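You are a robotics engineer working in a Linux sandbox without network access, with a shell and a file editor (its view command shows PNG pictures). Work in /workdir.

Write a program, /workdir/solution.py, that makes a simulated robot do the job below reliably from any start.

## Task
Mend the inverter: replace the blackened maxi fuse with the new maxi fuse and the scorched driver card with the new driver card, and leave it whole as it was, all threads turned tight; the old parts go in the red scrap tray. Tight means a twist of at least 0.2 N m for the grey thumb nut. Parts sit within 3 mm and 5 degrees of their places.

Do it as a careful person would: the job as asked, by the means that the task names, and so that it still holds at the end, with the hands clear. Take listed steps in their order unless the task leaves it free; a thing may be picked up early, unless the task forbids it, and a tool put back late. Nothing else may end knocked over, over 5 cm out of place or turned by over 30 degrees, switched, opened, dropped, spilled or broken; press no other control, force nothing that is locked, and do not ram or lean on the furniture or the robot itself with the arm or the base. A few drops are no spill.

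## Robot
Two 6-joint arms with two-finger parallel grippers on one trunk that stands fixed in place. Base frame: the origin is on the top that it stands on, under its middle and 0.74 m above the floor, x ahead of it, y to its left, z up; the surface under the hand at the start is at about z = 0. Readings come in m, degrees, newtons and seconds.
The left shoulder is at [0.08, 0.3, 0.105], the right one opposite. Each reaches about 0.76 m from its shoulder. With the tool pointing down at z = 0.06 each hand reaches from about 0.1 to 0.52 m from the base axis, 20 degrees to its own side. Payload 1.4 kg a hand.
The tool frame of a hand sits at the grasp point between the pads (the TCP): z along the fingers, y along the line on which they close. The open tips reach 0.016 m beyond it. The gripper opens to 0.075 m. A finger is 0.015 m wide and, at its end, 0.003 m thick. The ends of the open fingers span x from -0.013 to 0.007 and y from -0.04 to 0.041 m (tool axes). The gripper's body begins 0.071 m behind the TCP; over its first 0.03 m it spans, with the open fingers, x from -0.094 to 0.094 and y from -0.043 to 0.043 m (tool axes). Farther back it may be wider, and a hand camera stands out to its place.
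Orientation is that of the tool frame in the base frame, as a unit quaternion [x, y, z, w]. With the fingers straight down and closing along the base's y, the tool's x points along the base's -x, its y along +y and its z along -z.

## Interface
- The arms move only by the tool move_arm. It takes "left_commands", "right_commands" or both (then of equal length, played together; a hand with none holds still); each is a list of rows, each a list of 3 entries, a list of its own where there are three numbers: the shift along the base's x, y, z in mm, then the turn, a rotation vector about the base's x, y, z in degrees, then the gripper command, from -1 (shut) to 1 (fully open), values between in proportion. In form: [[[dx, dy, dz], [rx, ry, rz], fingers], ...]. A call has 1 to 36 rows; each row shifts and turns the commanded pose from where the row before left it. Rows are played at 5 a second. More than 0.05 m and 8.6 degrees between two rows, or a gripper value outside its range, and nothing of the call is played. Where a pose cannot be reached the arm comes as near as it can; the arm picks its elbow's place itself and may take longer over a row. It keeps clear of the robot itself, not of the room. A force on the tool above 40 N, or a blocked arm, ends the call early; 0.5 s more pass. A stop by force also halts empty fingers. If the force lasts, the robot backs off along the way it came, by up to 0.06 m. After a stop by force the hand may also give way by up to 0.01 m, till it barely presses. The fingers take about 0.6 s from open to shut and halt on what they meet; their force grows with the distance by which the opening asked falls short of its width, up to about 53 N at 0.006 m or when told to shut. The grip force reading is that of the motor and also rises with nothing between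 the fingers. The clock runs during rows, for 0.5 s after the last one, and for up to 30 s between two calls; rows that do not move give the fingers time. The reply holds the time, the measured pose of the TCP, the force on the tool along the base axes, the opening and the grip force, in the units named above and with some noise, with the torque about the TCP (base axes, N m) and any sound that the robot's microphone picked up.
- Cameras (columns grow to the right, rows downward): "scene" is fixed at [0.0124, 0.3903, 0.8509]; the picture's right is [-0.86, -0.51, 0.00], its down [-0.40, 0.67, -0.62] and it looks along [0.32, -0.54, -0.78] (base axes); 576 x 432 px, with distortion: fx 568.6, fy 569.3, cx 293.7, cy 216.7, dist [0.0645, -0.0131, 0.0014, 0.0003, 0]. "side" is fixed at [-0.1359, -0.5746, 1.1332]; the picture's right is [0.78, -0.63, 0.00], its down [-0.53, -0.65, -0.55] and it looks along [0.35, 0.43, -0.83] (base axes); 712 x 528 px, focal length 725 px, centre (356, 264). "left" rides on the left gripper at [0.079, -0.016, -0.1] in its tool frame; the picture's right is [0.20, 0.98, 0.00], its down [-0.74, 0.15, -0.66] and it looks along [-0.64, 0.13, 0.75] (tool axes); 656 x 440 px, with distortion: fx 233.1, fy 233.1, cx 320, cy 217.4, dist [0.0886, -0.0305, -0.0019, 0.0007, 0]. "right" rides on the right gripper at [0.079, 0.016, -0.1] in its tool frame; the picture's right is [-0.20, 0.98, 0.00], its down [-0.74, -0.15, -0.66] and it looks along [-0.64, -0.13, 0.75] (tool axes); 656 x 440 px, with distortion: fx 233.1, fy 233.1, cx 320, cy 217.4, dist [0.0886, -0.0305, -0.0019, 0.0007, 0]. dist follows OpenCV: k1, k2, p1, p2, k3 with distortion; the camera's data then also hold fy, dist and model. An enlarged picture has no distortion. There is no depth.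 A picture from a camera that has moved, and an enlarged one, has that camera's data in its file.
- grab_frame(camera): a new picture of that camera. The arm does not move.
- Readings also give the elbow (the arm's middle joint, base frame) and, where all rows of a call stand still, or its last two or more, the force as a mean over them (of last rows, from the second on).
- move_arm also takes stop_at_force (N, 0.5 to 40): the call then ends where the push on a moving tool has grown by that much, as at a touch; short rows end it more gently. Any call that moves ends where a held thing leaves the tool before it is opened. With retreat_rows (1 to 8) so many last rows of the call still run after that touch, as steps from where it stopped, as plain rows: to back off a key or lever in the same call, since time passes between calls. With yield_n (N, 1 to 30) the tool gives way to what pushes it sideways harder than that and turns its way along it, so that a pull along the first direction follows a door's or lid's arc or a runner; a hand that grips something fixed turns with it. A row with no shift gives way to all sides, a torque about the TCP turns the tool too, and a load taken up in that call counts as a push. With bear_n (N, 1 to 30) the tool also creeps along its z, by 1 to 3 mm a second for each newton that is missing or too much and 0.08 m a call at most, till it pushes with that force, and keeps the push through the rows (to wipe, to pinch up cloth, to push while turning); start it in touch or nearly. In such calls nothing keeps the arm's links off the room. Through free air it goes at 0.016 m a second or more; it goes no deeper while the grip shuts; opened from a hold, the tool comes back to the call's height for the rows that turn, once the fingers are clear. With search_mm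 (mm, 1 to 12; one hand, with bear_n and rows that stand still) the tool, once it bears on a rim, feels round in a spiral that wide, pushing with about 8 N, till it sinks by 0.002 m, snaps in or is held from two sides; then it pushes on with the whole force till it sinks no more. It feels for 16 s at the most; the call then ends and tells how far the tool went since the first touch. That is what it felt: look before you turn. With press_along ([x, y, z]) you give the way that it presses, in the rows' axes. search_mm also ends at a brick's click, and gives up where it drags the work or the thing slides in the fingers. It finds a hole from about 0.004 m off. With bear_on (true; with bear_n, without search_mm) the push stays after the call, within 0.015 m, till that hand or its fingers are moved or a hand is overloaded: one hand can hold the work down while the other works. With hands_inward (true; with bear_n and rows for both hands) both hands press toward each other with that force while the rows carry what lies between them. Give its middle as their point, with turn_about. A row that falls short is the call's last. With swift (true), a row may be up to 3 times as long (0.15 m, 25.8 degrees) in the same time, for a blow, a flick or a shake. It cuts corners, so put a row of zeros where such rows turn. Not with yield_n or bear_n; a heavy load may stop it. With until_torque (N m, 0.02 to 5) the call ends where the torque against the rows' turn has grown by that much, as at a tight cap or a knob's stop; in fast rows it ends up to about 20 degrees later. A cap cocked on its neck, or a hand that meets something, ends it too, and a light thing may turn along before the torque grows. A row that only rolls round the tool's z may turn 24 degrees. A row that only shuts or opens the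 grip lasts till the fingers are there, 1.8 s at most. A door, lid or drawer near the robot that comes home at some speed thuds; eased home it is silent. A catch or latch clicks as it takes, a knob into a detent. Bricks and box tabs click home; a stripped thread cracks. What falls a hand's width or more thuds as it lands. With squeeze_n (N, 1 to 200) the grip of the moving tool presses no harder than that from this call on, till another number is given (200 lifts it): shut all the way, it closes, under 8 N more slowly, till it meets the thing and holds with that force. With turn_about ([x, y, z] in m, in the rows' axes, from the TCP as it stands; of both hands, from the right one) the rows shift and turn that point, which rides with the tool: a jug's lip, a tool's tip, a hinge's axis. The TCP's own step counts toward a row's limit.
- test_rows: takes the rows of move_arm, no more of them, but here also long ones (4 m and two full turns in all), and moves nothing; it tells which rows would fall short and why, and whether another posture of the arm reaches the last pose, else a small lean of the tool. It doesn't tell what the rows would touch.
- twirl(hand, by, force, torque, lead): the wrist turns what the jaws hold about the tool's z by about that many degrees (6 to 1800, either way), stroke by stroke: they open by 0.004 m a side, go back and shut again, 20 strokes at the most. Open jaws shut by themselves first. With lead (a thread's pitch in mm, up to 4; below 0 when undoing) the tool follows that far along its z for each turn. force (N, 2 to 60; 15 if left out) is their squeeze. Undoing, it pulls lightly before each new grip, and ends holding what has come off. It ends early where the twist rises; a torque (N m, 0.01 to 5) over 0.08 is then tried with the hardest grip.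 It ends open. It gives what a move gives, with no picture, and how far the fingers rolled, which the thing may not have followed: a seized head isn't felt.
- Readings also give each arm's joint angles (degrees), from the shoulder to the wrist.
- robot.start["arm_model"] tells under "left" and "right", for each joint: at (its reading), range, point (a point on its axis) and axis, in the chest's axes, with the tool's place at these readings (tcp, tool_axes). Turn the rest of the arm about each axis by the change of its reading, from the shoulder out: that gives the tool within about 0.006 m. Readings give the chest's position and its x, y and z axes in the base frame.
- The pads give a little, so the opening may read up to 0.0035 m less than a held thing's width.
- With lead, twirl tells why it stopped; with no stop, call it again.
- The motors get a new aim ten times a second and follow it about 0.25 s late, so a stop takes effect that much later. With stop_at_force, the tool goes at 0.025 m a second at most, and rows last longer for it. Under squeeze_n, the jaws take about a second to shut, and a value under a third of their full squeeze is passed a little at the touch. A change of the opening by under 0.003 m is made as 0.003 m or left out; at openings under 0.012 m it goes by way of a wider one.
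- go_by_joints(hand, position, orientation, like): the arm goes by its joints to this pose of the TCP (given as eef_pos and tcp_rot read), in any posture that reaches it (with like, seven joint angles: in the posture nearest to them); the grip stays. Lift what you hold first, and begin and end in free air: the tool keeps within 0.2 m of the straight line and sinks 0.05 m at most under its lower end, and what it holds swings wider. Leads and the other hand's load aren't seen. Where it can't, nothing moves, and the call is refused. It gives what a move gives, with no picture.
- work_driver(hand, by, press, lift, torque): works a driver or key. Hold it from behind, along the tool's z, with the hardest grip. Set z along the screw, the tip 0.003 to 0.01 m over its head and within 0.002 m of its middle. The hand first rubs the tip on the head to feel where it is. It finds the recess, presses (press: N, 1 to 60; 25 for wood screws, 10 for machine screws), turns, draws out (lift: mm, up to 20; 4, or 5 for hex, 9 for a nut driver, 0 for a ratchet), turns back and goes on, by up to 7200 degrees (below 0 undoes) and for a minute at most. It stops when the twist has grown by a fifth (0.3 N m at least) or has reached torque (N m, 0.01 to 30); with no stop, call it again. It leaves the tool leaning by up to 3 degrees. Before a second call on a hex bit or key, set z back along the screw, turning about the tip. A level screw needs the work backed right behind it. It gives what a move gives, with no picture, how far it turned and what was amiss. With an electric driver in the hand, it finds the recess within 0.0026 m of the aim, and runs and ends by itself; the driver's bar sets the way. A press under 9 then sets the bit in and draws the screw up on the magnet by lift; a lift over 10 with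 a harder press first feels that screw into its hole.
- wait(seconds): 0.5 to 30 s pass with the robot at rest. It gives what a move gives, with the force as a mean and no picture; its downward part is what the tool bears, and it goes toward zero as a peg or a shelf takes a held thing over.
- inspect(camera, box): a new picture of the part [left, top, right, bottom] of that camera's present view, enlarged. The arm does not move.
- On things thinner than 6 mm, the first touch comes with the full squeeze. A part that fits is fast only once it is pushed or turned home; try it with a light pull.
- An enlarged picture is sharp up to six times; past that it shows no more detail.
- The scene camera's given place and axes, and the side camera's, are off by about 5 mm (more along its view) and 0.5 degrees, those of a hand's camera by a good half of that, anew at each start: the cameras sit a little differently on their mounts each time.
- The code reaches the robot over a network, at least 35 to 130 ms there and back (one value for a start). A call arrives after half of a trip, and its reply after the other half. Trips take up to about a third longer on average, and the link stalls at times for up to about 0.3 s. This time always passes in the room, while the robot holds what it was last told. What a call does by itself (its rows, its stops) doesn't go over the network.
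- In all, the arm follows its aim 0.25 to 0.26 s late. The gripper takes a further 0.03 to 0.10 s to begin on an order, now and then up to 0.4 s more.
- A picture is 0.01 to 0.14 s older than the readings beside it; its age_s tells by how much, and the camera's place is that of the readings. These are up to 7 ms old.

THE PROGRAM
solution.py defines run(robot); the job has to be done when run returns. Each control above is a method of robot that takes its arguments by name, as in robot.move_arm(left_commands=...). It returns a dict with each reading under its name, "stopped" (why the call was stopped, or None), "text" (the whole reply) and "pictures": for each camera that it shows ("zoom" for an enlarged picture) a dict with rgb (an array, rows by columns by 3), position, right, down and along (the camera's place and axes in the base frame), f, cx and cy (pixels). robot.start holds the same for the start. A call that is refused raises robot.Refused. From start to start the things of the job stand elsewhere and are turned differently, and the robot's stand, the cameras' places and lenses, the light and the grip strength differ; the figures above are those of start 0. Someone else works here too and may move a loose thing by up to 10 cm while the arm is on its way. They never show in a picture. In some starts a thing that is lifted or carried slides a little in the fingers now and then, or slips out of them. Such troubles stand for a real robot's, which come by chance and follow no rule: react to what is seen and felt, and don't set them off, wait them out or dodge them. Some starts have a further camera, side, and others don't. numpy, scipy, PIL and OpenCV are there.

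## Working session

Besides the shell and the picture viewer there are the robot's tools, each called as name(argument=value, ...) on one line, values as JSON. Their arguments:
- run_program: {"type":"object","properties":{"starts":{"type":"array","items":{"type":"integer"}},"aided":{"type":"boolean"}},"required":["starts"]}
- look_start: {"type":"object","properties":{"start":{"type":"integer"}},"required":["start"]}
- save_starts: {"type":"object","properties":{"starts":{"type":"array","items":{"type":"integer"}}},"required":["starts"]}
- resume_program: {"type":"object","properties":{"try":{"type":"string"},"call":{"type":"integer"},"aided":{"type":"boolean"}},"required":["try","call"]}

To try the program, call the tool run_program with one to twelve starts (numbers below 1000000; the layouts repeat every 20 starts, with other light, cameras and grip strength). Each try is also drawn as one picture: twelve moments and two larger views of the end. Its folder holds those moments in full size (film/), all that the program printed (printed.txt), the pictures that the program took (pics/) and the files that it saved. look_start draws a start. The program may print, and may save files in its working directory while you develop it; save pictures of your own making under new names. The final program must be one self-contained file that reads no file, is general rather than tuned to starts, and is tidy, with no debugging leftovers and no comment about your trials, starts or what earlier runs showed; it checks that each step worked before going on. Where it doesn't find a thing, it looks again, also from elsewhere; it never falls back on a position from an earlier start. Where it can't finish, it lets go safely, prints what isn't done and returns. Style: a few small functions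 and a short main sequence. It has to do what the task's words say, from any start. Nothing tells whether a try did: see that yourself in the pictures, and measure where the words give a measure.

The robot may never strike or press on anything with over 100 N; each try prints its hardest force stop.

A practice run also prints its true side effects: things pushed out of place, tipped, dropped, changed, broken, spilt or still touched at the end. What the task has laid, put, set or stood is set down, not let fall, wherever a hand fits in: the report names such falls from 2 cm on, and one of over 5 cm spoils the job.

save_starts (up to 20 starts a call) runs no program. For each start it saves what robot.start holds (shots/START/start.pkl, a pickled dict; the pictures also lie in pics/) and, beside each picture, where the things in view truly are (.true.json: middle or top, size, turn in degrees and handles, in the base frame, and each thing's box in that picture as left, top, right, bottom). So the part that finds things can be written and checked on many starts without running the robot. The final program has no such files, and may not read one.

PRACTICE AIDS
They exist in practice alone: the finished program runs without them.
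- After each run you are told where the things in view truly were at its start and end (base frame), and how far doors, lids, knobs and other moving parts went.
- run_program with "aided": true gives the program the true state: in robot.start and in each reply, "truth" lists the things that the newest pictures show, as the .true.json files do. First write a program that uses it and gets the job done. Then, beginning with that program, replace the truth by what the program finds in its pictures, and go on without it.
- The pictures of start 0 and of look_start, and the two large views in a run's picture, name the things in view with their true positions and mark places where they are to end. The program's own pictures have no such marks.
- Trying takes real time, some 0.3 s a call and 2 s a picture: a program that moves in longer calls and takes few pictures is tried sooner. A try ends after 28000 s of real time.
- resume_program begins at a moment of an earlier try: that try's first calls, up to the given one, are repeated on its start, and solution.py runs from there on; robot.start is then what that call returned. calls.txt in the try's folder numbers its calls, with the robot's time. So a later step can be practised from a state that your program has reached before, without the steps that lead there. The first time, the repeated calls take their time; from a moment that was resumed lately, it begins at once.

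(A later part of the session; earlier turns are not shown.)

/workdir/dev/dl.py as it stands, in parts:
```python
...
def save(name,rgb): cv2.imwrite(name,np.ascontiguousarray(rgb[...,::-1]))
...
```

View /tmp/m.png

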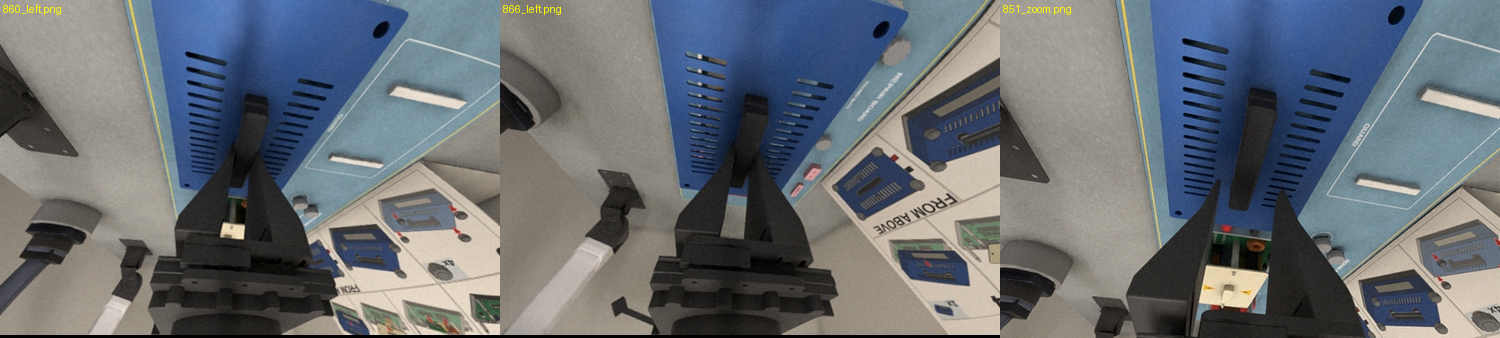

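```bash
cd /workdir; cmp solution.py final_049.txt && echo same; wc solution.py; ls runs | tail -15; ls runs/049_start226/pics | grep png | tail -80 | tr '\n' ' '; echo; tail -40 runs/049_start226/printed.txt
```

```text
same
 1930 11692 91717 solution.py
046_start213
047_start213
048_start213
049_start220
049_start221
049_start222
049_start223
049_start224
049_start225
049_start226
049_start227
049_start228
049_start229
049_start230
049_start231
524_zoom.png 529_left.png 530_zoom.png 537_right.png 539_right.png 550_left.png 552_left.png 570_left.png 571_zoom.png 574_left.png 575_zoom.png 588_left.png 589_zoom.png 590_zoom.png 594_right.png 595_zoom.png 603_right.png 604_zoom.png 613_right.png 614_zoom.png 626_zoom.png 631_zoom.png 633_zoom.png 636_zoom.png 644_zoom.png 656_zoom.png 660_left.png 661_zoom.png 663_zoom.png 676_zoom.png 678_zoom.png 686_zoom.png 693_left.png 695_left.png 703_right.png 705_right.png 727_right.png 728_zoom.png 732_right.png 733_zoom.png 739_right.png 740_zoom.png 741_zoom.png 744_right.png 745_zoom.png 755_zoom.png 760_zoom.png 762_zoom.png 764_zoom.png 773_zoom.png 783_zoom.png 787_left.png 788_zoom.png 790_zoom.png 805_zoom.png 812_left.png 813_zoom.png 819_left.png 820_zoom.png 825_left.png 826_zoom.png 833_left.png 834_zoom.png 850_left.png 851_zoom.png 860_left.png 861_zoom.png 866_left.png 867_zoom.png 873_left.png 874_zoom.png 886_left.png 887_zoom.png 898_left.png 899_zoom.png 901_left.png 985_left.png 986_zoom.png 998_left.png 999_zoom.png 
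The inverter is mended.
```

```bash
cd /workdir; sed -n 1,420p solution.py
```

```text
"""Mend the inverter: take off its nuts, cover and guard, change the fuse and the driver card, and close it again.

All poses are in the inverter's frame, which each hand finds from the lines painted on the repair board. Things are
found by fitting wire models to the hand cameras' pictures. plan() at the end lists the steps; each of them checks
its own result, and is begun again from how things stand if it fails.
"""
import contextlib
import functools
import itertools

import cv2
import numpy as np
from scipy.optimize import least_squares
from scipy.spatial import ConvexHull
from scipy.spatial.transform import Rotation

# ---------------------------------------------------------------- geometry (mm, degrees)

X, Y, Z = np.eye(3)


def turn(vector):
    return cv2.Rodrigues(np.radians(np.array(vector, float)))[0]


def angles(rotation):
    return np.degrees(Rotation.from_matrix(rotation).as_rotvec())


def pose(place=(0, 0, 0), rotation=np.eye(3)):
    result = np.eye(4)
    result[:3, :3], result[:3, 3] = rotation, place
    return result


def twist(six):
    return pose(six[:3], turn(six[3:]))


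def untwist(frame):
    return np.r_[frame[:3, 3], angles(frame[:3, :3])]


def inv(frame):
    return pose(-frame[:3, :3].T @ frame[:3, 3], frame[:3, :3].T)


def apply(frame, points):
    return np.asarray(points, float) @ frame[:3, :3].T + frame[:3, 3]


def shifted(frame, by):
    return pose(frame[:3, 3] + by, frame[:3, :3])


def tool(place, yaw=0, pitch=0):
    """Fingers down with the camera behind them, leaned forward by pitch, then headed along yaw."""
    return pose(place, turn(Z * yaw) @ turn(Y * (180 - pitch)))


def heading(vector):
    return np.degrees(np.arctan2(vector[1], vector[0]))


def slant(frame):
    return np.degrees(np.arccos(np.clip(frame[2, 2], -1, 1)))


def wrap(angle, period=360):
    return (angle + period / 2) % period - period / 2


norm = np.linalg.norm

# ---------------------------------------------------------------- the arm's kinematics

LOW = np.array([-148, -88, 27, -88, 2, -118.])  # the elbow keeps well short of straight
HIGH = np.array([173, 118, 175, 88, 178, 118.])
UPPER_ARM, FOREARM, WRIST, TOOL = 264., np.array([245., 0, 60]), 74., np.array([44, 0, 166.4])
DEAD_BAND = np.outer([-1, 1], [.38, .8, .65, .52, .6, .6])
PLAY = np.array([.17, .04, .03, .06, .1, .14])
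STIFFNESS = np.radians([80, 80, 80, 10, 10, 10])
SAFE = 138
APEX = np.array([7., 0, 13])


def forward(side, q):
    """Tool pose in the frame of the arm's foot; side is 1 for the right arm and -1 for the left."""
    rotation = turn(Z * side * q[0])
    place = rotation @ (20 * X)
    for pitch, link in ((q[1], UPPER_ARM * Z), (q[2] - 90, FOREARM), (q[3], WRIST * X)):
        rotation = rotation @ turn(Y * pitch)
        place = place + rotation @ link
    rotation = rotation @ turn(Z * side * (90 - q[4])) @ turn(X * side * q[5]) @ turn(Y * 90)
    return pose(place + rotation @ TOOL, rotation)


def inverse(side, frame):
    """Joint angles for a tool pose; beyond the arm's length the elbow is put outside its range."""
    wrist = apply(frame, -TOOL)
    yaw = heading(wrist)
    local = turn(-Z * yaw) @ frame[:3, :3]
    pitch = np.degrees(np.arctan2(-local[2, 2], local[0, 2]))
    bend = np.degrees(np.arcsin(np.clip(local[1, 2], -1, 1)))
    joint = np.array([norm(wrist[:2]) - 20, 0, wrist[2]]) - turn(Y * pitch) @ (WRIST * X)
    cosine = (UPPER_ARM ** 2 + joint @ joint - FOREARM @ FOREARM) / (2 * UPPER_ARM * norm(joint))
    shoulder = np.degrees(np.arctan2(joint[0], joint[2]) - np.arccos(np.clip(cosine, -1, 1)))
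    fore = joint - turn(Y * shoulder) @ (UPPER_ARM * Z)
    slope = np.degrees(np.arctan2(FOREARM[2], FOREARM[0]) - np.arctan2(fore[2], fore[0]))
    rest = (turn(Y * pitch) @ turn(Z * bend)).T @ local
    elbow = slope - shoulder + 90 - 1000 * max(0, abs(cosine) - 1)
    return np.array([side * yaw, shoulder, elbow, wrap(pitch - slope), 90 - side * bend, side * heading(rest[1:, 1])])


def margin(q):
    return min((q - LOW).min(), (HIGH - q).min())

# ---------------------------------------------------------------- pictures


class Picture:
    def __init__(self, data, gains=1):
        self.rgb = np.float32(data['rgb'] * gains)
        self.size = np.array(self.rgb.shape[1::-1])
        self.focal = np.array([data['f'], data.get('fy', data['f'])])
        self.centre = np.array([data['cx'], data['cy']])
        self.dist = np.array(data.get('dist', np.zeros(5)), float)
        axes = Rotation.from_matrix(np.array([data['right'], data['down'], data['along']]).T)
        self.frame = pose(1000 * np.array(data['position']), axes.as_matrix())

    def pixels(self, local):
        depth = np.maximum(local[..., 2], 1e-3)
        x, y = np.clip(local[..., 0] / depth, -3, 3), np.clip(local[..., 1] / depth, -3, 3)
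        k1, k2, p1, p2 = self.dist[:4]
        r = np.minimum(x * x + y * y, 3)
        k = 1 + k1 * r + k2 * r * r
        return np.stack([x * k + 2 * p1 * x * y + p2 * (r + 2 * x * x),
                         y * k + 2 * p2 * x * y + p1 * (r + 2 * y * y)], -1) * self.focal + self.centre

    def project(self, points):
        return self.pixels(apply(inv(self.frame), points))

    def inside(self, pixels, border=3):
        return ((pixels > border) & (pixels < self.size - 1 - border)).all(-1)

    def rays(self, pixels):
        flat = (np.reshape(pixels, (-1, 1, 2)).astype(float) - self.centre) / self.focal
        flat = cv2.undistortPoints(flat, np.eye(3), self.dist)[:, 0]
        return np.c_[flat, np.ones(len(flat))]

    def on_level(self, pixels, height):
        rays = self.rays(pixels) @ self.frame[:3, :3].T
        return self.frame[:3, 3] + rays * ((height - self.frame[2, 3]) / rays[:, 2])[:, None]


def sample(image, pixels):
    if not pixels.size:
        return np.zeros(pixels.shape[:2] + image.shape[2:])
    return cv2.remap(image, np.float32(pixels), None, cv2.INTER_LINEAR)


def blur(image, sigma):
    return cv2.GaussianBlur(image, (0, 0), sigma)


def white_balance(colours, usual):
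    """Gains that give the middling one of some colours its usual tint."""
    colours = np.reshape(colours, (-1, 3)) + 1.
    return usual / np.median(colours / colours[:, 1:2], 0)

# ---------------------------------------------------------------- fitting wire models to pictures


def line(start, end, step=2., trim=0.):
    """Points along a line, each with the line's direction."""
    start, end = np.array(start, float), np.array(end, float)
    length = norm(end - start)
    count = max(1, int((length - 2 * trim) / step))
    along = trim + (np.arange(count) + .5) * (length - 2 * trim) / count
    return np.c_[start + along[:, None] * (end - start) / length, np.tile((end - start) / length, (count, 1))]


def rectangle(x0, x1, y0, y1, z, step=2., trim=0.):
    corners = [(x0, y0, z), (x1, y0, z), (x1, y1, z), (x0, y1, z)]
    return np.vstack([line(corners[k - 1], corners[k], step, trim) for k in range(4)])


def circle(centre, radius, count=24):
    angle = np.arange(count) * 2 * np.pi / count
    return np.c_[centre + radius * np.c_[np.cos(angle), np.sin(angle), 0 * angle],
                 -np.sin(angle), np.cos(angle), 0 * angle]


def outline(picture, view, wires):
    """Where the wires fall in the picture, their normals there, and which are in view."""
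    local = apply(view, wires[:, :3])
    pixels = picture.pixels(local)
    along = picture.pixels(local + .3 * wires[:, 3:6] @ view[:3, :3].T) - pixels
    along /= norm(along, axis=1, keepdims=True) + 1e-9
    seen = picture.inside(pixels) & (local[:, 2] > 20) & (norm(local[:, :2], axis=1) < 1.7 * local[:, 2])
    return pixels, along[:, ::-1] * [-1, 1], seen


def peaks(profile, offsets, least):
    """Offset of each row's best peak, nearer ones preferred, and whether it is strong enough."""
    rows = np.arange(len(profile))
    best = np.argmax(profile * (1 - .4 * abs(offsets) / offsets[-1]), 1)
    inner = np.clip(best, 2, len(offsets) - 3)
    before, peak, after = profile[rows, inner - 2], profile[rows, inner], profile[rows, inner + 2]
    fine = np.clip((before - after) / np.minimum(before - 2 * peak + after, -1e-6), -2, 2)
    return offsets[inner] + fine * (offsets[1] - offsets[0]), (best == inner) & (peak > least) & (before * after > 0)


def fit(picture, start, spread, match, reaches, noise=.5, change=np.zeros(6)):
    """Refine a model's pose in the camera frame. spread is the covariance of a twist in the model's axes.

    match(view, reach) gives model points, the pixels that they were found at, and the normals there.
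    Returns the twist, its covariance and the number of points that agree.
    """
    prior = np.linalg.inv(spread)
    for reach in reaches:
        points, found, normals = match(start @ twist(change), reach)
        scale = max(reach / 5, noise)
        for _ in range(4):
            view = start @ twist(change)
            local = apply(view, points)
            pixels = picture.pixels(local)
            miss = ((pixels - found) * normals).sum(1)
            pull = ((picture.pixels(local + .01 * view[:3, :3].T[:, None]) - pixels) * normals).sum(2).T / .01
            slopes = np.c_[pull @ turn(change[3:]).T, np.radians(np.cross(points, pull))]
            weights = 1 / (scale * (1 + (miss / scale) ** 2)) ** 2
            information = slopes.T @ (slopes * weights[:, None]) + prior
            change = change - np.linalg.solve(information, slopes.T @ (weights * miss) + prior @ change)
    return change, np.linalg.inv(information), int((abs(miss) < 1.5 * scale).sum())


BOARD_LINES = np.vstack(
    [rectangle(*sides, 8, 4, 6) for sides in ((-110, 210, -380, 380), (-80, 56, 142, 348), (86, 190, 167, 323),
                                             (-20, 84, -287, -143), (-79, -45, -273, -137))]
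    + [circle((118, y, 8), 15) for y in (-84, -28, 28, 84)])


def painted_lines(picture):
    """How much each pixel looks like a light line on the blue board."""
    smooth = blur(picture.rgb, .6)
    width = 2 * int(picture.focal[0] / 75) + 1
    ground = cv2.morphologyEx(smooth, cv2.MORPH_OPEN, np.ones((width, width), np.uint8))
    red, green, blue = ground.transpose(2, 0, 1) + 1
    board = (red < .93 * green) & (red > .5 * green) & (blue > .98 * green) & (blue < 1.35 * green) & (green > 45)
    return (smooth[..., 0] - red + 1) / (green + 20) * cv2.dilate(board.astype(np.uint8), None)


def match_board(picture, lines, origin):
    wires = BOARD_LINES.copy()
    wires[:, :3], wires[:, 3:] = apply(origin, wires[:, :3]), wires[:, 3:] @ origin[:3, :3].T
    border = (abs(BOARD_LINES[:, 0] - 50) == 160) | (abs(BOARD_LINES[:, 1]) == 380)

    def match(view, reach):
        pixels, normals, seen = outline(picture, view, wires)
        aside = picture.pixels(apply(view, wires[:, :3] + np.cross(wires[:, 3:], origin[:3, 2]))) - pixels
        if reach < 4:
            seen &= abs((aside * normals).sum(1)) > np.where(border, .75, .35)
        offsets = np.arange(-reach, reach + .1, .5)
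        offset, strong = peaks(sample(lines, pixels[:, None] + normals[:, None] * offsets[:, None]), offsets, .07)
        return wires[seen & strong, :3], (pixels + normals * offset[:, None])[seen & strong], normals[seen & strong]
    return match


def likely_turns(picture, lines, span):
    """Turns of the camera that lay the board's lines best on those in the picture."""
    nearness = np.exp(-cv2.distanceTransform((lines < .12).astype(np.uint8), cv2.DIST_L2, 3).clip(0, 50) ** 2 / 18)
    view = inv(picture.frame)
    local = apply(view, BOARD_LINES[outline(picture, view, BOARD_LINES)[2], :3][::3])
    steps = np.arange(-span, span + .1)
    turns = Rotation.from_rotvec(np.stack(np.meshgrid(steps, steps, steps[::2]), -1).reshape(-1, 3), degrees=True)
    score = sample(nearness, picture.pixels(local @ turns.as_matrix())).sum(1)
    return [pose(rotation=turns[k].as_matrix()) for k in np.argsort(-score)[:6]]


def plan_view(picture, image, xs, ys, height):
    """An image of a picture's size, laid flat on a level; its rows run along x and its columns along y."""
    return sample(image, picture.project(np.stack(np.broadcast_arrays(xs[:, None], ys, height), -1)))


def find_board(picture):
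    """The board's level pose as a fixed camera has it, and the number of points that agree."""
    lines, xs, ys = painted_lines(picture), np.arange(-100, 900, 4), np.arange(-800, 900, 4)
    seen = blur(np.minimum(plan_view(picture, lines, xs, ys, 8), .2), 1)
    seen, found = seen - blur(seen, 4), []
    for yaw in range(-45, 46):
        cells = np.round(BOARD_LINES[:, :3] @ turn(Z * yaw).T / 4).astype(int)[:, :2]
        low = cells.min(0)
        pattern = np.zeros(cells.max(0) - low + 1, np.float32)
        pattern[tuple((cells - low).T)] = 1
        _, score, _, (column, row) = cv2.minMaxLoc(cv2.matchTemplate(seen, pattern, cv2.TM_CCORR))
        found.append((score, yaw, xs[row] - 4 * low[0], ys[column] - 4 * low[1]))
    _, yaw, x, y = max(found)
    board = pose((x, y, 0), turn(Z * yaw))
    change, _, count = fit(picture, inv(picture.frame) @ board, np.diag(np.square([10, 10, 6, .6, .6, 2])),
                           match_board(picture, lines, np.eye(4)), (6, 4, 3, 2))
    board = board @ twist(change)
    return pose(board[:3, 3] * (X + Y), turn(Z * heading(board[:3, 0]))), count


def tinted(picture, hues, least):
    """Mask of the pixels whose hue lies in a range and whose saturation is above least."""
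    hue, saturation, value = cv2.cvtColor(blur(picture.rgb, .7), cv2.COLOR_RGB2HSV).transpose(2, 0, 1)
    return ((hue - hues[0]) % 360 < hues[1] - hues[0]) & (saturation > least) & (value > 30)


def patches(picture, mask, height):
    """The patches of a mask, each as the points of its rim on a level, the largest first."""
    rims = cv2.findContours(mask.astype(np.uint8), cv2.RETR_EXTERNAL, cv2.CHAIN_APPROX_NONE)[0]
    rims = [picture.on_level(rim, height)[:, :2].astype(np.float32) for rim in rims
            if len(rim) > 12 and (picture.rays(rim) @ picture.frame[2, :3]).max() < -.2]
    return sorted(rims, key=cv2.contourArea, reverse=True)

# ---------------------------------------------------------------- keeping clear


class Solid:
    """The convex hull of some points."""

    def __init__(self, points):
        self.points, self.hull = points, ConvexHull(points)
        planes = np.unique(self.hull.equations.round(4), axis=0)
        self.normals, self.offsets = planes[:, :3].T, planes[:, 3]

    def distance(self, points):
        return (points @ self.normals + self.offsets).max(-1)

    def hides(self, points, eye):
        slopes = (eye - points) @ self.normals + 1e-9
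        crossings = -(points @ self.normals + self.offsets + .05) / slopes
        return np.where(slopes < 0, crossings, 0).max(1) < np.where(slopes > 0, crossings, 1).min(1)

    def wires(self, step):
        """Points along the edges, each with the edge's direction and the normals of the faces beside it."""
        faces, normals, wires = self.hull.simplices, self.hull.equations[:, :3], []
        for one, others in enumerate(self.hull.neighbors):
            for other in others[(others > one) & (normals[others] @ normals[one] < .999)]:
                points = line(*self.points[np.intersect1d(faces[one], faces[other])], step)
                wires.append(np.c_[points, np.tile(np.r_[normals[one], normals[other]], (len(points), 1))])
        return np.vstack(wires)


def block(x, y, top, bottom, radius=0., bevel=0.):
    """Points on an upright block with half sides x and y, its corners rounded and its rims bevelled."""
    return np.array([(a * (x - radius + (radius - inset) * np.cos(angle)), b * (y - radius + (radius - inset) * np.sin(angle)), z)
                     for z, inset in {(top, bevel), (top - bevel, 0), (bottom + bevel, 0), (bottom, bevel)}
                     for a in (-1, 1) for b in (-1, 1) for angle in np.linspace(0, np.pi / 2, 4 if radius else 1)])


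def box(middle, half, top):
    return Solid(block(*half, top, -100) + (*middle[:2], 0))


class Rod:
    def __init__(self, ends, radius):
        (self.start, self.end), self.axis, self.radius = ends, ends[1] - ends[0], radius

    def distance(self, points):
        along = np.clip((points - self.start) @ self.axis / (self.axis @ self.axis), 0, 1)
        return norm(points - self.start - along[:, None] * self.axis, axis=1) - self.radius


PLINTH = Solid(block(36, 100, -48, -105))  # in the frame of an arm's foot


def finger(width, side, levels):
    """Points on a finger at some levels along the tool's z."""
    points = []
    for z in levels:
        back, thick = np.interp(-z, [-16, 30, 45, 49], [4, 51, 74, 95]), np.interp(-z, [-16, 8, 55], [3, 6, 21])
        points += [(x, side * (width / 2 + y), z) for x in np.linspace(-back, 7, 2 + int(back / 12)) for y in (0, thick)]
    return np.array(points)


@functools.lru_cache
def hand_shape(width):
    """Points on each finger, the body, the camera, its stalk and the motor, in the tool's frame."""
    def grid(*axes):
        return np.array(list(itertools.product(*axes)), float)

    return [*(finger(width, side, np.r_[16:-50:-8.125, -63]) for side in (-1, 1)),
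            grid((-94, -69, -44, -18, 7), (-43, -22, 0, 22, 43), (-66, -88)), grid((66, 98), (-30, 0, 30), (-126, -94)),
            grid(range(-10, 70, 12), (-5, 5), (-120, -112)), grid((-90, -44, -14), (-30, 0, 30), range(-112, -240, -28))]

# ---------------------------------------------------------------- a hand


class Failed(Exception):
    """A step that did not work."""


class Hand:
    """One arm, moved by true poses in the inverter's frame.

    The motors' readings are mapped to true poses by a Kalman filter that each picture of the board updates. Its
    state is the joints' offsets, a twist at the foot, a twist at the tool, and a local twist that fades with travel.
    """
    SPREAD = np.r_[[2.5] * 6, 10, 10, 5, 1, 1, 1.5, 3, 3, 4, .5, .5, .5, 1.2, 1.2, 1.2, .25, .25, .25]

    def __init__(self, robot, name):
        self.robot, self.name, self.side = robot, name, 1 if name == 'right' else -1
        self.foot = pose((60, -300 * self.side, 105))
        self.placed, self.other, self.load, self.held, self.span = self.foot, None, None, None, 0
        self.errors, self.doubt = np.zeros(24), np.diag(self.SPREAD ** 2)
        self.band, self.slack, self.grip, self.q = DEAD_BAND, np.zeros(6), 1., None
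        self.aim, self.barred, self.gains = [], [], np.ones(3)
        self.read(robot.start)
        self.command = self.q
        self.lens = Picture(robot.start['pictures'][name])
        self.mount = inv(self.foot @ forward(self.side, self.q)) @ self.lens.frame

    def read(self, reply):
        self.reply = reply
        reading = pose(1000 * np.array(reply[self.name + '_eef_pos']),
                       Rotation.from_quat(reply[self.name + '_tcp_rot']).as_matrix())
        before, self.q = self.q, inverse(self.side, inv(self.foot) @ reading)
```

```bash
cd /workdir; python3 - <<'E'
from PIL import Image
ns=['755_zoom','773_zoom','783_zoom','788_zoom','790_zoom','805_zoom']
ims=[Image.open(f'runs/049_start226/pics/{n}.png').convert('RGB').resize((560,400)) for n in ns]
M=Image.new('RGB',(1680,800))
for i,im in enumerate(ims): M.paste(im,((i%3)*560,(i//3)*400))
M.save('/tmp/m226.png')
E
sed -n 420,900p solution.py
```

```text
        before, self.q = self.q, inverse(self.side, inv(self.foot) @ reading)
        self.width = 1000 * reply[self.name + '_width']
        self.force = np.array(reply[self.name + '_wrist_force'])
        self.torque = np.array(reply[self.name + '_ft_torque'])
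        self.squeeze = reply[self.name + '_finger_force']
        if before is not None:
            self.slack = np.clip(self.slack + self.q - before, -PLAY, PLAY)
            keep = np.r_[np.ones(18), np.full(6, np.exp(-norm(self.q - before) / 120))]
            self.errors = self.errors * keep
            self.band = DEAD_BAND + (self.band - DEAD_BAND) * keep[-1]
            self.doubt = self.doubt * np.outer(keep, keep) + np.diag((1 - keep ** 2) * self.SPREAD ** 2)
        self.bring_load()

    def bring_load(self):
        if self.load:
            self.load.frame = self.true() @ self.held

    def true(self, q=None, errors=None):
        q, errors = self.q if q is None else q, self.errors if errors is None else errors
        arm = forward(self.side, q - np.clip(self.slack + q - self.q, -PLAY, PLAY) + errors[:6])
        return self.placed @ twist(errors[6:12]) @ arm @ twist(errors[12:18] + errors[18:])

    def joints(self, frame):
        """Motor angles for a true pose, before the gears' play."""
        arm = inv(self.placed @ twist(self.errors[6:12])) @ frame @ inv(twist(self.errors[12:18] + self.errors[18:]))
        return inverse(self.side, arm) - self.errors[:6]

    @property
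    def base(self):
        return self.placed @ inv(self.foot)

    @property
    def place(self):
        return self.true()[:3, 3]

    # ---- moving

    def commands(self, path):
        """Commands that draw the joints along a path, each leading by the joint's play and dead band."""
        lead, slack, last, result = self.command - self.q, self.slack, self.q - self.slack, []
        for q in path:
            lead = np.clip(lead + 15 * (q - last), *self.band)
            slack = np.clip(slack + 3 * (q - last), -PLAY, PLAY)
            result.append(q + slack + lead)
            last = q
        return result

    def play(self, commands, rest=2, first=0, **options):
        """Send joint commands as rows of the tool's pose; returns why the arm stopped early, if it did."""
        still = [[0, 0, 0], [0, 0, 0], self.grip]
        rows, before, scale = [still] * first, forward(self.side, self.command), 3 if options.get('swift') else 1
        for self.command in np.clip(np.reshape(commands, (-1, 6)), LOW + .5, HIGH - .5):
            after = forward(self.side, self.command)
            shift, rotation = after[:3, 3] - before[:3, 3], angles(after[:3, :3] @ before[:3, :3].T)
            parts = int(max(norm(shift) / 48, norm(rotation) / 8.4) / scale) + 1
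            rows += [[(shift / parts).tolist(), (rotation / parts).tolist(), self.grip]] * parts
            before = after
        rows += [still] * rest
        for begin in range(0, len(rows), 36):
            self.read(self.robot.move_arm(**{self.name + '_commands': rows[begin:begin + 36]}, **options))
            stopped = self.reply['stopped'] or 'out of reach' in self.reply['text']
            slipped = self.load and self.width < self.span - 2.5
            if stopped or slipped:
                self.relax()
            if slipped:
                thing, self.load = self.load, None
                thing.lost = thing.upset = True
                raise Failed(f'the {thing.name} has slipped from the fingers')
            if stopped:
                return stopped

    def relax(self):
        """Make the arm's command the pose that it has."""
        q, reading = self.q, self.foot @ forward(self.side, self.q)
        try:
            self.read(self.robot.go_by_joints(hand=self.name, position=(reading[:3, 3] / 1000).tolist(),
                                              orientation=Rotation.from_matrix(reading[:3, :3]).as_quat().tolist()))
            self.command = q
        except self.robot.Refused:
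            if self.reply['stopped'] or 'out of reach' in self.reply['text']:
                self.command = q
            else:
                self.let_up()

    def levers(self, q):
        """How far the tool goes for a degree of each joint."""
        links = [self.true(q + unit)[:3, 3] - self.true(q - unit)[:3, 3] for unit in np.eye(6)]
        return np.array(links) / 2 / (1 - PLAY)[:, None]

    def strain(self, q, force):
        """How far the command has to lie beyond the joint angles q for the tool to push with a force."""
        return np.degrees(self.levers(q)) @ force / 1000 / STIFFNESS

    def follow(self, path, force=None, **options):
        """Follow a path of joint angles, bearing on something with a force if one is given."""
        strains = [0 if force is None else self.strain(q, force) for q in path]
        if self.play([command + strain for command, strain in zip(self.commands(path), strains)], **options):
            self.barred += self.aim
            raise Failed(f'the {self.name} arm was stopped on its way')

    def push(self, force, path=(), **options):
        """Follow a path, and then press with a force."""
        links = path[-1] if len(path) else self.q - self.slack
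        strain = self.strain(links, force)
        *commands, last = self.commands([*path, links + np.clip(strain, -.1, .1)])
        return self.play(commands + [last + strain], **options)

    def let_up(self):
        """Stop pressing."""
        self.play(self.q + self.band.mean(0), rest=1)

    def bearing(self, place):
        return heading(place - self.placed[:3, 3])

    def eased(self, frame):
        """A tool pose leaned outward as little as the ranges of the elbow and the wrist ask for."""
        across = turn(Z * self.bearing(frame[:3, 3])) @ Y
        for _ in range(12):
            q = self.joints(frame)
            excess = min(max((LOW[2] + 4 - q[2]) / 5, (q[3] - HIGH[3] + 3.5) / 2), 8)
            if excess < .1:
                break
            frame = pose(frame[:3, 3], turn(-across * excess) @ frame[:3, :3])
        return frame

    def room(self, frame):
        return margin(self.joints(frame))

    def shape(self, frame, width):
        """Points on the hand and on the wrist's motor, which stands out from it."""
        wrist = apply(frame, -TOOL)
        across = turn(Z * self.bearing(wrist)) @ Y
        out = np.cross(frame[:3, 2], across) / norm(np.cross(frame[:3, 2], across))
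        motor = np.array([(x, y, z) for x in (-25, 10, 45) for y in (-35, 0, 35) for z in (60, 100)])
        return np.vstack([apply(frame, np.vstack(hand_shape(width))), wrist + motor @ [np.cross(out, across), across, out]])

    def solids(self, frame, width):
        return [Solid(apply(frame, points)) for points in hand_shape(width)]

    def fingers(self, frame, width=None):
        return [apply(frame, finger(width or self.width, side, (16, 8, -8, -30, -45))) for side in (-1, 1)]

    def links(self, q):
        """The arm's column and upper arm, in the frame of its foot."""
        shoulder = pose(rotation=turn(Z * self.side * q[0])) @ pose(20 * X, turn(Y * q[1]))
        return Rod(np.array([-105 * Z, 10 * Z]), 45), Rod(apply(shoulder, [0 * Z, UPPER_ARM * Z]), 57)

    def clearance(self, frame, width, obstacles):
        """The gap between the arm at a pose and the obstacles or the robot itself, which keeps its distance unasked."""
        q, other = self.joints(frame), self.other
        elbow = apply(self.placed, self.links(q)[1].end + np.outer([-54, 54], Y))
        points, read = np.vstack([self.shape(frame, width), elbow]), apply(forward(self.side, q), np.vstack(hand_shape(75)))
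        trunk = [Rod(apply(self.base, [-40 * Z, 25 * Z]), 60), Rod(apply(self.base, [0 * Z, 75 * Z]), 46),
                 Rod(apply(self.base, [(0, 0, 90), (-170, 0, 600)]), 28)]
        return min(*(link.distance(read).min() for link in self.links(q)), PLINTH.distance(apply(inv(self.placed), points)).min(),
                   *(link.distance(apply(inv(other.placed), points)).min() for link in (PLINTH, *other.links(other.q))),
                   *(obstacle.distance(points).min() for obstacle in trunk + obstacles))

    def best(self, options, obstacles, enough=8.):
        """Of options (cost, opening, poses, ...), the one in reach with the most clearance for its cost, and its merit."""
        def price(option):
            return option[0] + 8 * sum(norm(untwist(inv(frame) @ option[2][0])) < 15 for frame in self.barred)

        merit, chosen = -np.inf, None
        for option in sorted(options, key=price):
            cost, width, frames = price(option), *option[1:3]
            if enough - cost > merit and min(map(self.room, frames)) > 3:
                gap = min(self.clearance(frame, width, obstacles) for frame in frames)
                if gap > 0 and min(gap, enough) - cost > merit:
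                    merit, chosen = min(gap, enough) - cost, option
        return chosen, merit

    def choose(self, options, obstacles, enough=8.):
        chosen, _ = self.best(options, obstacles, enough)
        if chosen is None:
            raise Failed(f'the {self.name} hand has no room')
        self.aim = [chosen[2][0]]
        return chosen[1:]

    def swing(self, frame, step=7.):
        """Travel through free air, joint by joint but without sinking on the way."""
        frame, start, height = self.eased(frame), self.q - self.slack, self.place[2]
        goal = np.clip(self.joints(frame), LOW + 2, HIGH - 2)
        count = int(max(abs(goal - start)[:5].max(), abs(goal - start)[5] / 2, norm(frame[:3, 3] - self.place) / 5) / step) + 1
        path = []
        for part in np.arange(1, count + 1) / count:
            between = self.true(start + part * (goal - start))
            between[2, 3] = max(between[2, 3], height + part * (frame[2, 3] - height))
            path.append(self.joints(self.eased(between)))
        self.follow(path[:-1] + [goal], swift=True)

    def glide(self, frame, step=10., **options):
        """Move in a straight line, by about step mm a row."""
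        start = self.true()
        shift, rotation = frame[:3, 3] - start[:3, 3], angles(frame[:3, :3] @ start[:3, :3].T)
        count = int(max(norm(shift), 2 * norm(rotation)) / step) + 1
        frames = [pose(start[:3, 3] + part * shift, turn(part * rotation) @ start[:3, :3])
                  for part in np.arange(1, count + 1) / count]
        self.follow([self.joints(self.eased(frame)) for frame in frames], **options)

    def rise(self, height, step=15.):
        if self.place[2] < height - 5:
            self.glide(shifted(self.true(), Z * (height - self.place[2])), step, rest=0)

    def travel(self, frame, height=SAFE):
        """Go up, over and down to a pose."""
        self.rise(height)
        self.swing(shifted(frame, Z * max(0, height - frame[2, 3])))
        if frame[2, 3] < height:
            self.glide(frame, 15)

    def settle(self, frame, within=.6, square=.7):
        """Come to rest at a pose in free air, learning on the way how far each joint trails its command."""
        frame = self.eased(frame)
        for _ in range(7):
            before, links, miss = self.q, self.q - self.slack, frame[:3, 3] - self.place
            if norm(angles(frame[:3, :3] @ self.true()[:3, :3].T)) > square:
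                change = self.joints(frame) - links
            elif norm(miss) > within:
                levers = self.levers(self.q)[:3]
                change = np.r_[np.linalg.solve(levers.T, miss), 0, 0, 0]
                change[:3] *= abs(change[:3]) * norm(levers, axis=1) > .25
            else:
                return True
            self.follow([links + change])
            lag = self.command - self.q + .1 * np.sign(change) * (abs(self.q - before) < .02)
            self.band = np.clip(np.where([change < -.02, change > .02], lag, self.band), DEAD_BAND - 1.2, DEAD_BAND + 1.2)
        return False

    def dip(self, frame, height):
        """Come down on a pose from a height, by the shoulder alone: the other joints' friction would lead the tool aside."""
        frame, shoulder = self.eased(frame), self.placed[:3, 3]
        angle = np.degrees(height / norm(frame[:3, 3] - shoulder))
        across = turn(Z * self.bearing(apply(frame, -TOOL))) @ Y
        self.settle(pose(shoulder, turn(-across * angle)) @ shifted(frame, -shoulder), .5, .8)
        self.follow([self.q - self.slack + (0, down, 0, 0, 0, 0) for down in np.linspace(0, angle, 5)[1:]])

    def opening(self, width):
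        """Set the opening that the next rows ask for."""
        self.grip = float(np.clip(width / 37.5 - 1, -1, 1))

    def jaws(self, width):
        self.opening(width)
        self.play([], rest=1)

    # ---- seeing

    def picture(self, box=None):
        reply = self.robot.grab_frame(camera=self.name) if box is None else self.robot.inspect(camera=self.name, box=box)
        picture = Picture(next(iter(reply['pictures'].values())), self.gains)
        picture.frame = self.true() @ self.mount
        return picture

    def zoom(self, point, radius):
        """An enlarged picture of what lies within radius of a point."""
        self.lens.frame = self.true() @ self.mount
        half = np.clip(radius * self.lens.focal[0] / apply(inv(self.lens.frame), point)[2], 36, 215)
        half = half * self.lens.size / self.lens.size[1]
        middle = np.clip(self.lens.project(point), half, self.lens.size - half)
        return self.picture([int(value) for value in np.r_[middle - half, middle + half]])

    def balance(self):
        """Take the camera's colour cast from the board."""
        picture = self.picture()
        colours = plan_view(picture, picture.rgb, np.arange(-100, 200, 6), np.arange(-370, 371, 6), 8)
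        red, green, blue = colours.transpose(2, 0, 1)
        bare = (.45 * blue < red) & (red < 1.05 * blue) & (green > .7 * np.percentile(green[green > 0], 80))
        self.gains = self.gains * white_balance(colours[bare], (.8, 1, 1.1))

    def learn(self, change, covariance, slopes):
        """Take in a tool twist that a picture gave."""
        spread = slopes @ self.doubt @ slopes.T
        gain = self.doubt @ slopes.T @ np.linalg.inv(spread)
        wanted = self.true() @ twist(change)
        for _ in range(3):
            self.errors = self.errors + gain @ untwist(inv(self.true()) @ wanted)
        self.doubt = self.doubt - gain @ (spread - covariance) @ gain.T
        self.bring_load()

    def slopes(self):
        back = inv(self.true())
        return np.stack([untwist(back @ self.true(errors=self.errors + .01 * unit)) for unit in np.eye(24)], 1) / .01

    def locate(self):
        """Find the hand's true pose from the board's lines; whether enough of them are in view."""
        picture, slopes = self.picture(), self.slopes()
        lines, spread = painted_lines(picture), slopes @ self.doubt @ slopes.T
        starts = [np.eye(4)] + (likely_turns(picture, lines, 8) if spread[3:, 3:].trace() > 2 else [])
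        fits = []
        for start in starts:
            frame = picture.frame @ start @ inv(self.mount)
            change, covariance, count = fit(picture, inv(self.mount), spread, match_board(picture, lines, inv(frame)),
                                            (8, 5, 3, 2))
            fits.append((count, frame @ inv(twist(change)), covariance))
        count, frame, covariance = max(fits, key=lambda entry: entry[0])
        if count > 80:
            self.learn(untwist(inv(self.true()) @ frame), covariance, slopes)
        return count > 80

    def fingertips(self):
        """Rays from the camera to the two fingertips."""
        picture = self.picture([232, 140, 408, 258])
        bright, found = blur(picture.rgb, .8).max(2), []
        for side in (-1, 1):
            x, y = picture.pixels(apply(inv(self.mount), [5, side * (self.width / 2 + 1), 16])).astype(int)
            left, top = max(x - 45, 0), max(y - 45, 0)
            patch = bright[top:y + 45, left:x + 45]
            dark = patch < .6 * np.percentile(patch, 4) + .4 * min(np.percentile(patch[:15], 20), 2.5 * np.percentile(patch, 4))
            dark = cv2.morphologyEx(dark.astype(np.uint8), cv2.MORPH_OPEN, cv2.getStructuringElement(cv2.MORPH_ELLIPSE, (5, 5)))
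            _, labels, stats, _ = cv2.connectedComponentsWithStats(dark)
            rows, columns = np.nonzero(labels == 1 + stats[1:, 4].argmax())
            widths = np.bincount(rows)
            share = np.clip(150 - np.cumsum(widths) + widths, 0, widths) / np.maximum(widths, 1)
            found.append([np.average(columns, weights=share[rows]) + left, np.average(rows, weights=share[rows]) + top])
        return picture.rays(np.array(found))[:, :2]

    def calibrate(self):
        """Find where the camera sits on the hand, from its view of the fingertips over the bare board."""
        views = []
        for width in (75, 50, 25):
            self.jaws(width)
            views.append((self.width, self.fingertips()))

        def mount(five):
            return pose(self.mount[:3, 3] + five[:3], turn([five[3], 0, five[4]]) @ self.mount[:3, :3])

        def misses(five):
            tips = np.array([apply(inv(mount(five)), APEX + np.outer([-1, 1], Y) * (width / 2 + 1.57)) for width, _ in views])
            return np.r_[140 * (tips[..., :2] / tips[..., 2:] - [rays for _, rays in views]).ravel(), .03 * five[3:]]

        result = least_squares(misses, np.zeros(5))
        if abs(result.fun).max() > .4:
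            return False
        self.mount = mount(result.x)
        return True

# ---------------------------------------------------------------- the things


class Thing:
    """A loose thing. Its frame is at the middle of its top, and has the inverter's axes where it belongs.

    body lists the blocks that have its colour, trim the other blocks, and marks the wires of what is drawn on it.
    It comes to rest with one of its tilts about y, as a rule the first.
    A knurled thing departs from its blocks by that many mm, and is told by the outline of its colour alone.
    """

    def __init__(self, name, colour, seat, tilts, step, body, trim=(), marks=(), knurl=0.):
        self.name, self.colour, self.seat, self.tilts, self.knurl = name, colour, pose(seat), tilts, knurl
        self.lost = self.upset = False
        self.body, self.trim = [Solid(points) for points in body], [Solid(points) for points in trim]
        wires = [solid.wires(step) for solid in self.body + self.trim] + [np.c_[mark, 0 * mark] for mark in marks]
        self.wires = np.vstack(wires)
        self.coloured = np.arange(len(self.wires)) < sum(map(len, wires[:len(body)]))
        self.size, self.middle = np.ptp(self.wires[:, :3], axis=0), Z * np.vstack(body)[:, 2].min() / 2
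        self.frame = self.seat

    @property
    def place(self):
        return apply(self.frame, self.middle)

    @property
    def seated(self):
        return self.over_seat and slant(self.frame) < 15 and self.frame[2, 3] < self.seat[2, 3] + 12

    @property
    def over_seat(self):
        return norm((self.place - self.seat[:3, 3])[:2]) < 8

    @property
    def height(self):
        """How high its middle lies over the ground, as a rule."""
        return -self.lowest(self.laid(0 * Z, 0, self.tilts[0]))

    def left_at(self, frame):
        """Take note that it has been let go at a pose."""
        self.frame = frame

    def seen_at(self, frame, eye, spread):
        """Take note that a picture shows it at a pose, which was expected within some spread of the one it has."""
        self.frame = frame

    def lowest(self, frame):
        return apply(frame, self.wires[:, :3])[:, 2].min()

    def distance(self, points):
        return np.min([solid.distance(apply(inv(self.frame), points)) for solid in self.body + self.trim], 0)

    def silhouette(self, picture, view, solids=None):
        shape = np.zeros(picture.rgb.shape[:2], np.float32)
        for solid in self.body if solids is None else solids:
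            cv2.fillConvexPoly(shape, cv2.convexHull(np.int32(16 * picture.pixels(apply(view, solid.points)))), 1, shift=4)
        return shape

    def visible(self, eye, screens):
        """Which wires show as edges from a point."""
        points, one, other = self.wires[:, :3], self.wires[:, 6:9], self.wires[:, 9:]
        facing = np.c_[((eye - points) * one).sum(1), ((eye - points) * other).sum(1)] >= 0
        shown = np.where((one * other).sum(1) < .75, facing.any(1), facing[:, 0] != facing[:, 1])
        for solid in (*self.body, *self.trim, *screens):
            shown[shown] = ~solid.hides(points[shown], eye)
        return shown

    def match(self, picture, frame, spread, starts, screens=()):
        """Fit the wires to a picture from several starting poses; returns the best pose and how well it agrees."""
        view, smooth = inv(picture.frame) @ frame, np.log(blur(picture.rgb, 1) + 30)
        colour = blur(self.colour(picture).astype(np.float32), 1)
        in_the_open = 1 - cv2.dilate(self.silhouette(picture, view, screens), np.ones((15, 15)))
        noise = max(1, self.knurl * picture.focal[0] / view[2, 3])

        def edges(view, reach):
            shown = self.visible(inv(view)[:3, 3], screens)
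            pixels, normals, seen = outline(picture, view, self.wires[shown])
            offsets = np.arange(-reach, reach + .1, .5)
            across = pixels[:, None] + normals[:, None] * offsets[:, None]
            if reach > 10 or self.knurl:
                inner = sample(self.silhouette(picture, view), pixels[:, None] + normals[:, None] * [[-2], [2]])
                side = (inner[:, 1] - inner[:, 0]).round() * self.coloured[shown]
                profile, seen = np.gradient(sample(colour, across), axis=1) * side[:, None], seen & (side != 0)
            else:
                profile = 2 * np.minimum(norm(np.gradient(sample(smooth, across), axis=1), axis=2), 1)
            (offset, strong), edges.total = peaks(profile, offsets, .06), seen.sum()
            good = seen & strong
            return self.wires[shown][good, :3], (pixels + normals * offset[:, None])[good], normals[good]

        def attempt(start, reaches):
            change, _, count = fit(picture, view, np.diag(np.square(spread)), edges, np.maximum(reaches, round(3 * noise)), noise,
                                   untwist(inv(frame) @ start))
            shape = self.silhouette(picture, view @ twist(change))
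            around = cv2.dilate(shape, np.ones((31, 31))) - cv2.dilate(shape, None)
            stray = (colour * in_the_open * around).sum() / (shape.sum() + 1)
            fill = ((colour * in_the_open * shape).sum() + 30) / ((in_the_open * shape).sum() + 30)
            agreement = count / max(edges.total, 20) * (fill if self.knurl else min(1, 4 * fill))
            return agreement - .003 * ((change / spread) ** 2).sum(), stray, frame @ twist(change)

        score, stray, found = max((attempt(start, reaches) for start in starts for reaches in ((24, 12, 6, 4, 3), (8, 6, 4, 3))),
                                  key=lambda entry: entry[0] - 2 * entry[1])
        return found, score - min(2 * stray, .25)

    def track(self, picture, frame, spread, fingers=(), tries=10):
        """The pose at which the thing is seen near an expected one, and how well the picture agrees."""
        screens, starts = [Solid(apply(inv(frame), points)) for points in fingers], [frame]
        hidden = self.silhouette(picture, inv(picture.frame) @ frame, screens)
        colour = np.pad(((self.colour(picture) - np.float32(.3)) * (1 - hidden))[::2, ::2], 100)
        for change in np.random.default_rng(0).uniform(-1.5, 1.5, (tries, 6)) * spread:
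            away = apply(frame, self.middle) - picture.frame[:3, 3]
            deeper = away * (frame[:3, :3] @ change[:3] @ away) / (away @ away)
            start = shifted(frame @ twist(change * [0, 0, 0, 1, 1, 1]), deeper)
            view = inv(picture.frame) @ start
            shape = blur(self.silhouette(picture, view), 3)[::2, ::2]
            shift = 2 * np.array(cv2.minMaxLoc(cv2.matchTemplate(colour, shape, cv2.TM_CCORR))[3]) - 200
            starts.append(shifted(start, picture.frame[:3, :2] @ (shift * apply(view, self.middle)[2] / picture.focal)))
        return self.match(picture, frame, np.array(spread), starts, screens)

    def laid(self, place, yaw, tilt):
        return pose(place, turn(Z * yaw) @ turn(Y * tilt)) @ pose(-self.middle)

    def resting(self, picture, pixel, tilt):
        """Where the thing's middle is if it shows at a pixel and rests, with a tilt, on the cover or else on the ground."""
        height = -self.lowest(self.laid(0 * Z, 0, tilt))
        place = picture.on_level(pixel, COVER.frame[2, 3] - 24 + height)[0]
        if self is not COVER and COVER.distance(place - height * Z) < 1:
            return place
        return picture.on_level(pixel, ground(picture.on_level(pixel, height + 4)[0]) + height)[0]

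    def grounded(self, picture, frame, tilt):
        """A pose moved along the line of sight till the thing rests on something."""
        middle = apply(frame, self.middle)
        return shifted(frame, self.resting(picture, picture.project(middle), tilt) - middle)

    def lying(self, picture, near, screens=()):
        """The pose at which the thing rests under the patch of its colour near a place, and how well that agrees."""
        covered = self.silhouette(picture, inv(picture.frame), [Solid(points) for points in screens])
        _, labels, stats, centres = cv2.connectedComponentsWithStats(np.uint8(self.colour(picture) * (covered == 0)))
        if len(stats) < 2:
            return self.frame, 0
        area = self.silhouette(picture, inv(picture.frame) @ self.laid(near, 0, self.tilts[0])).sum() + 1
        off = norm(centres[1:] - picture.project(near), axis=1) / area ** .5
        best = 1 + (abs(np.log(stats[1:, 4] / area)) + off / 2).argmin()
        patch, found = labels == best, []
        for tilt in self.tilts:
```

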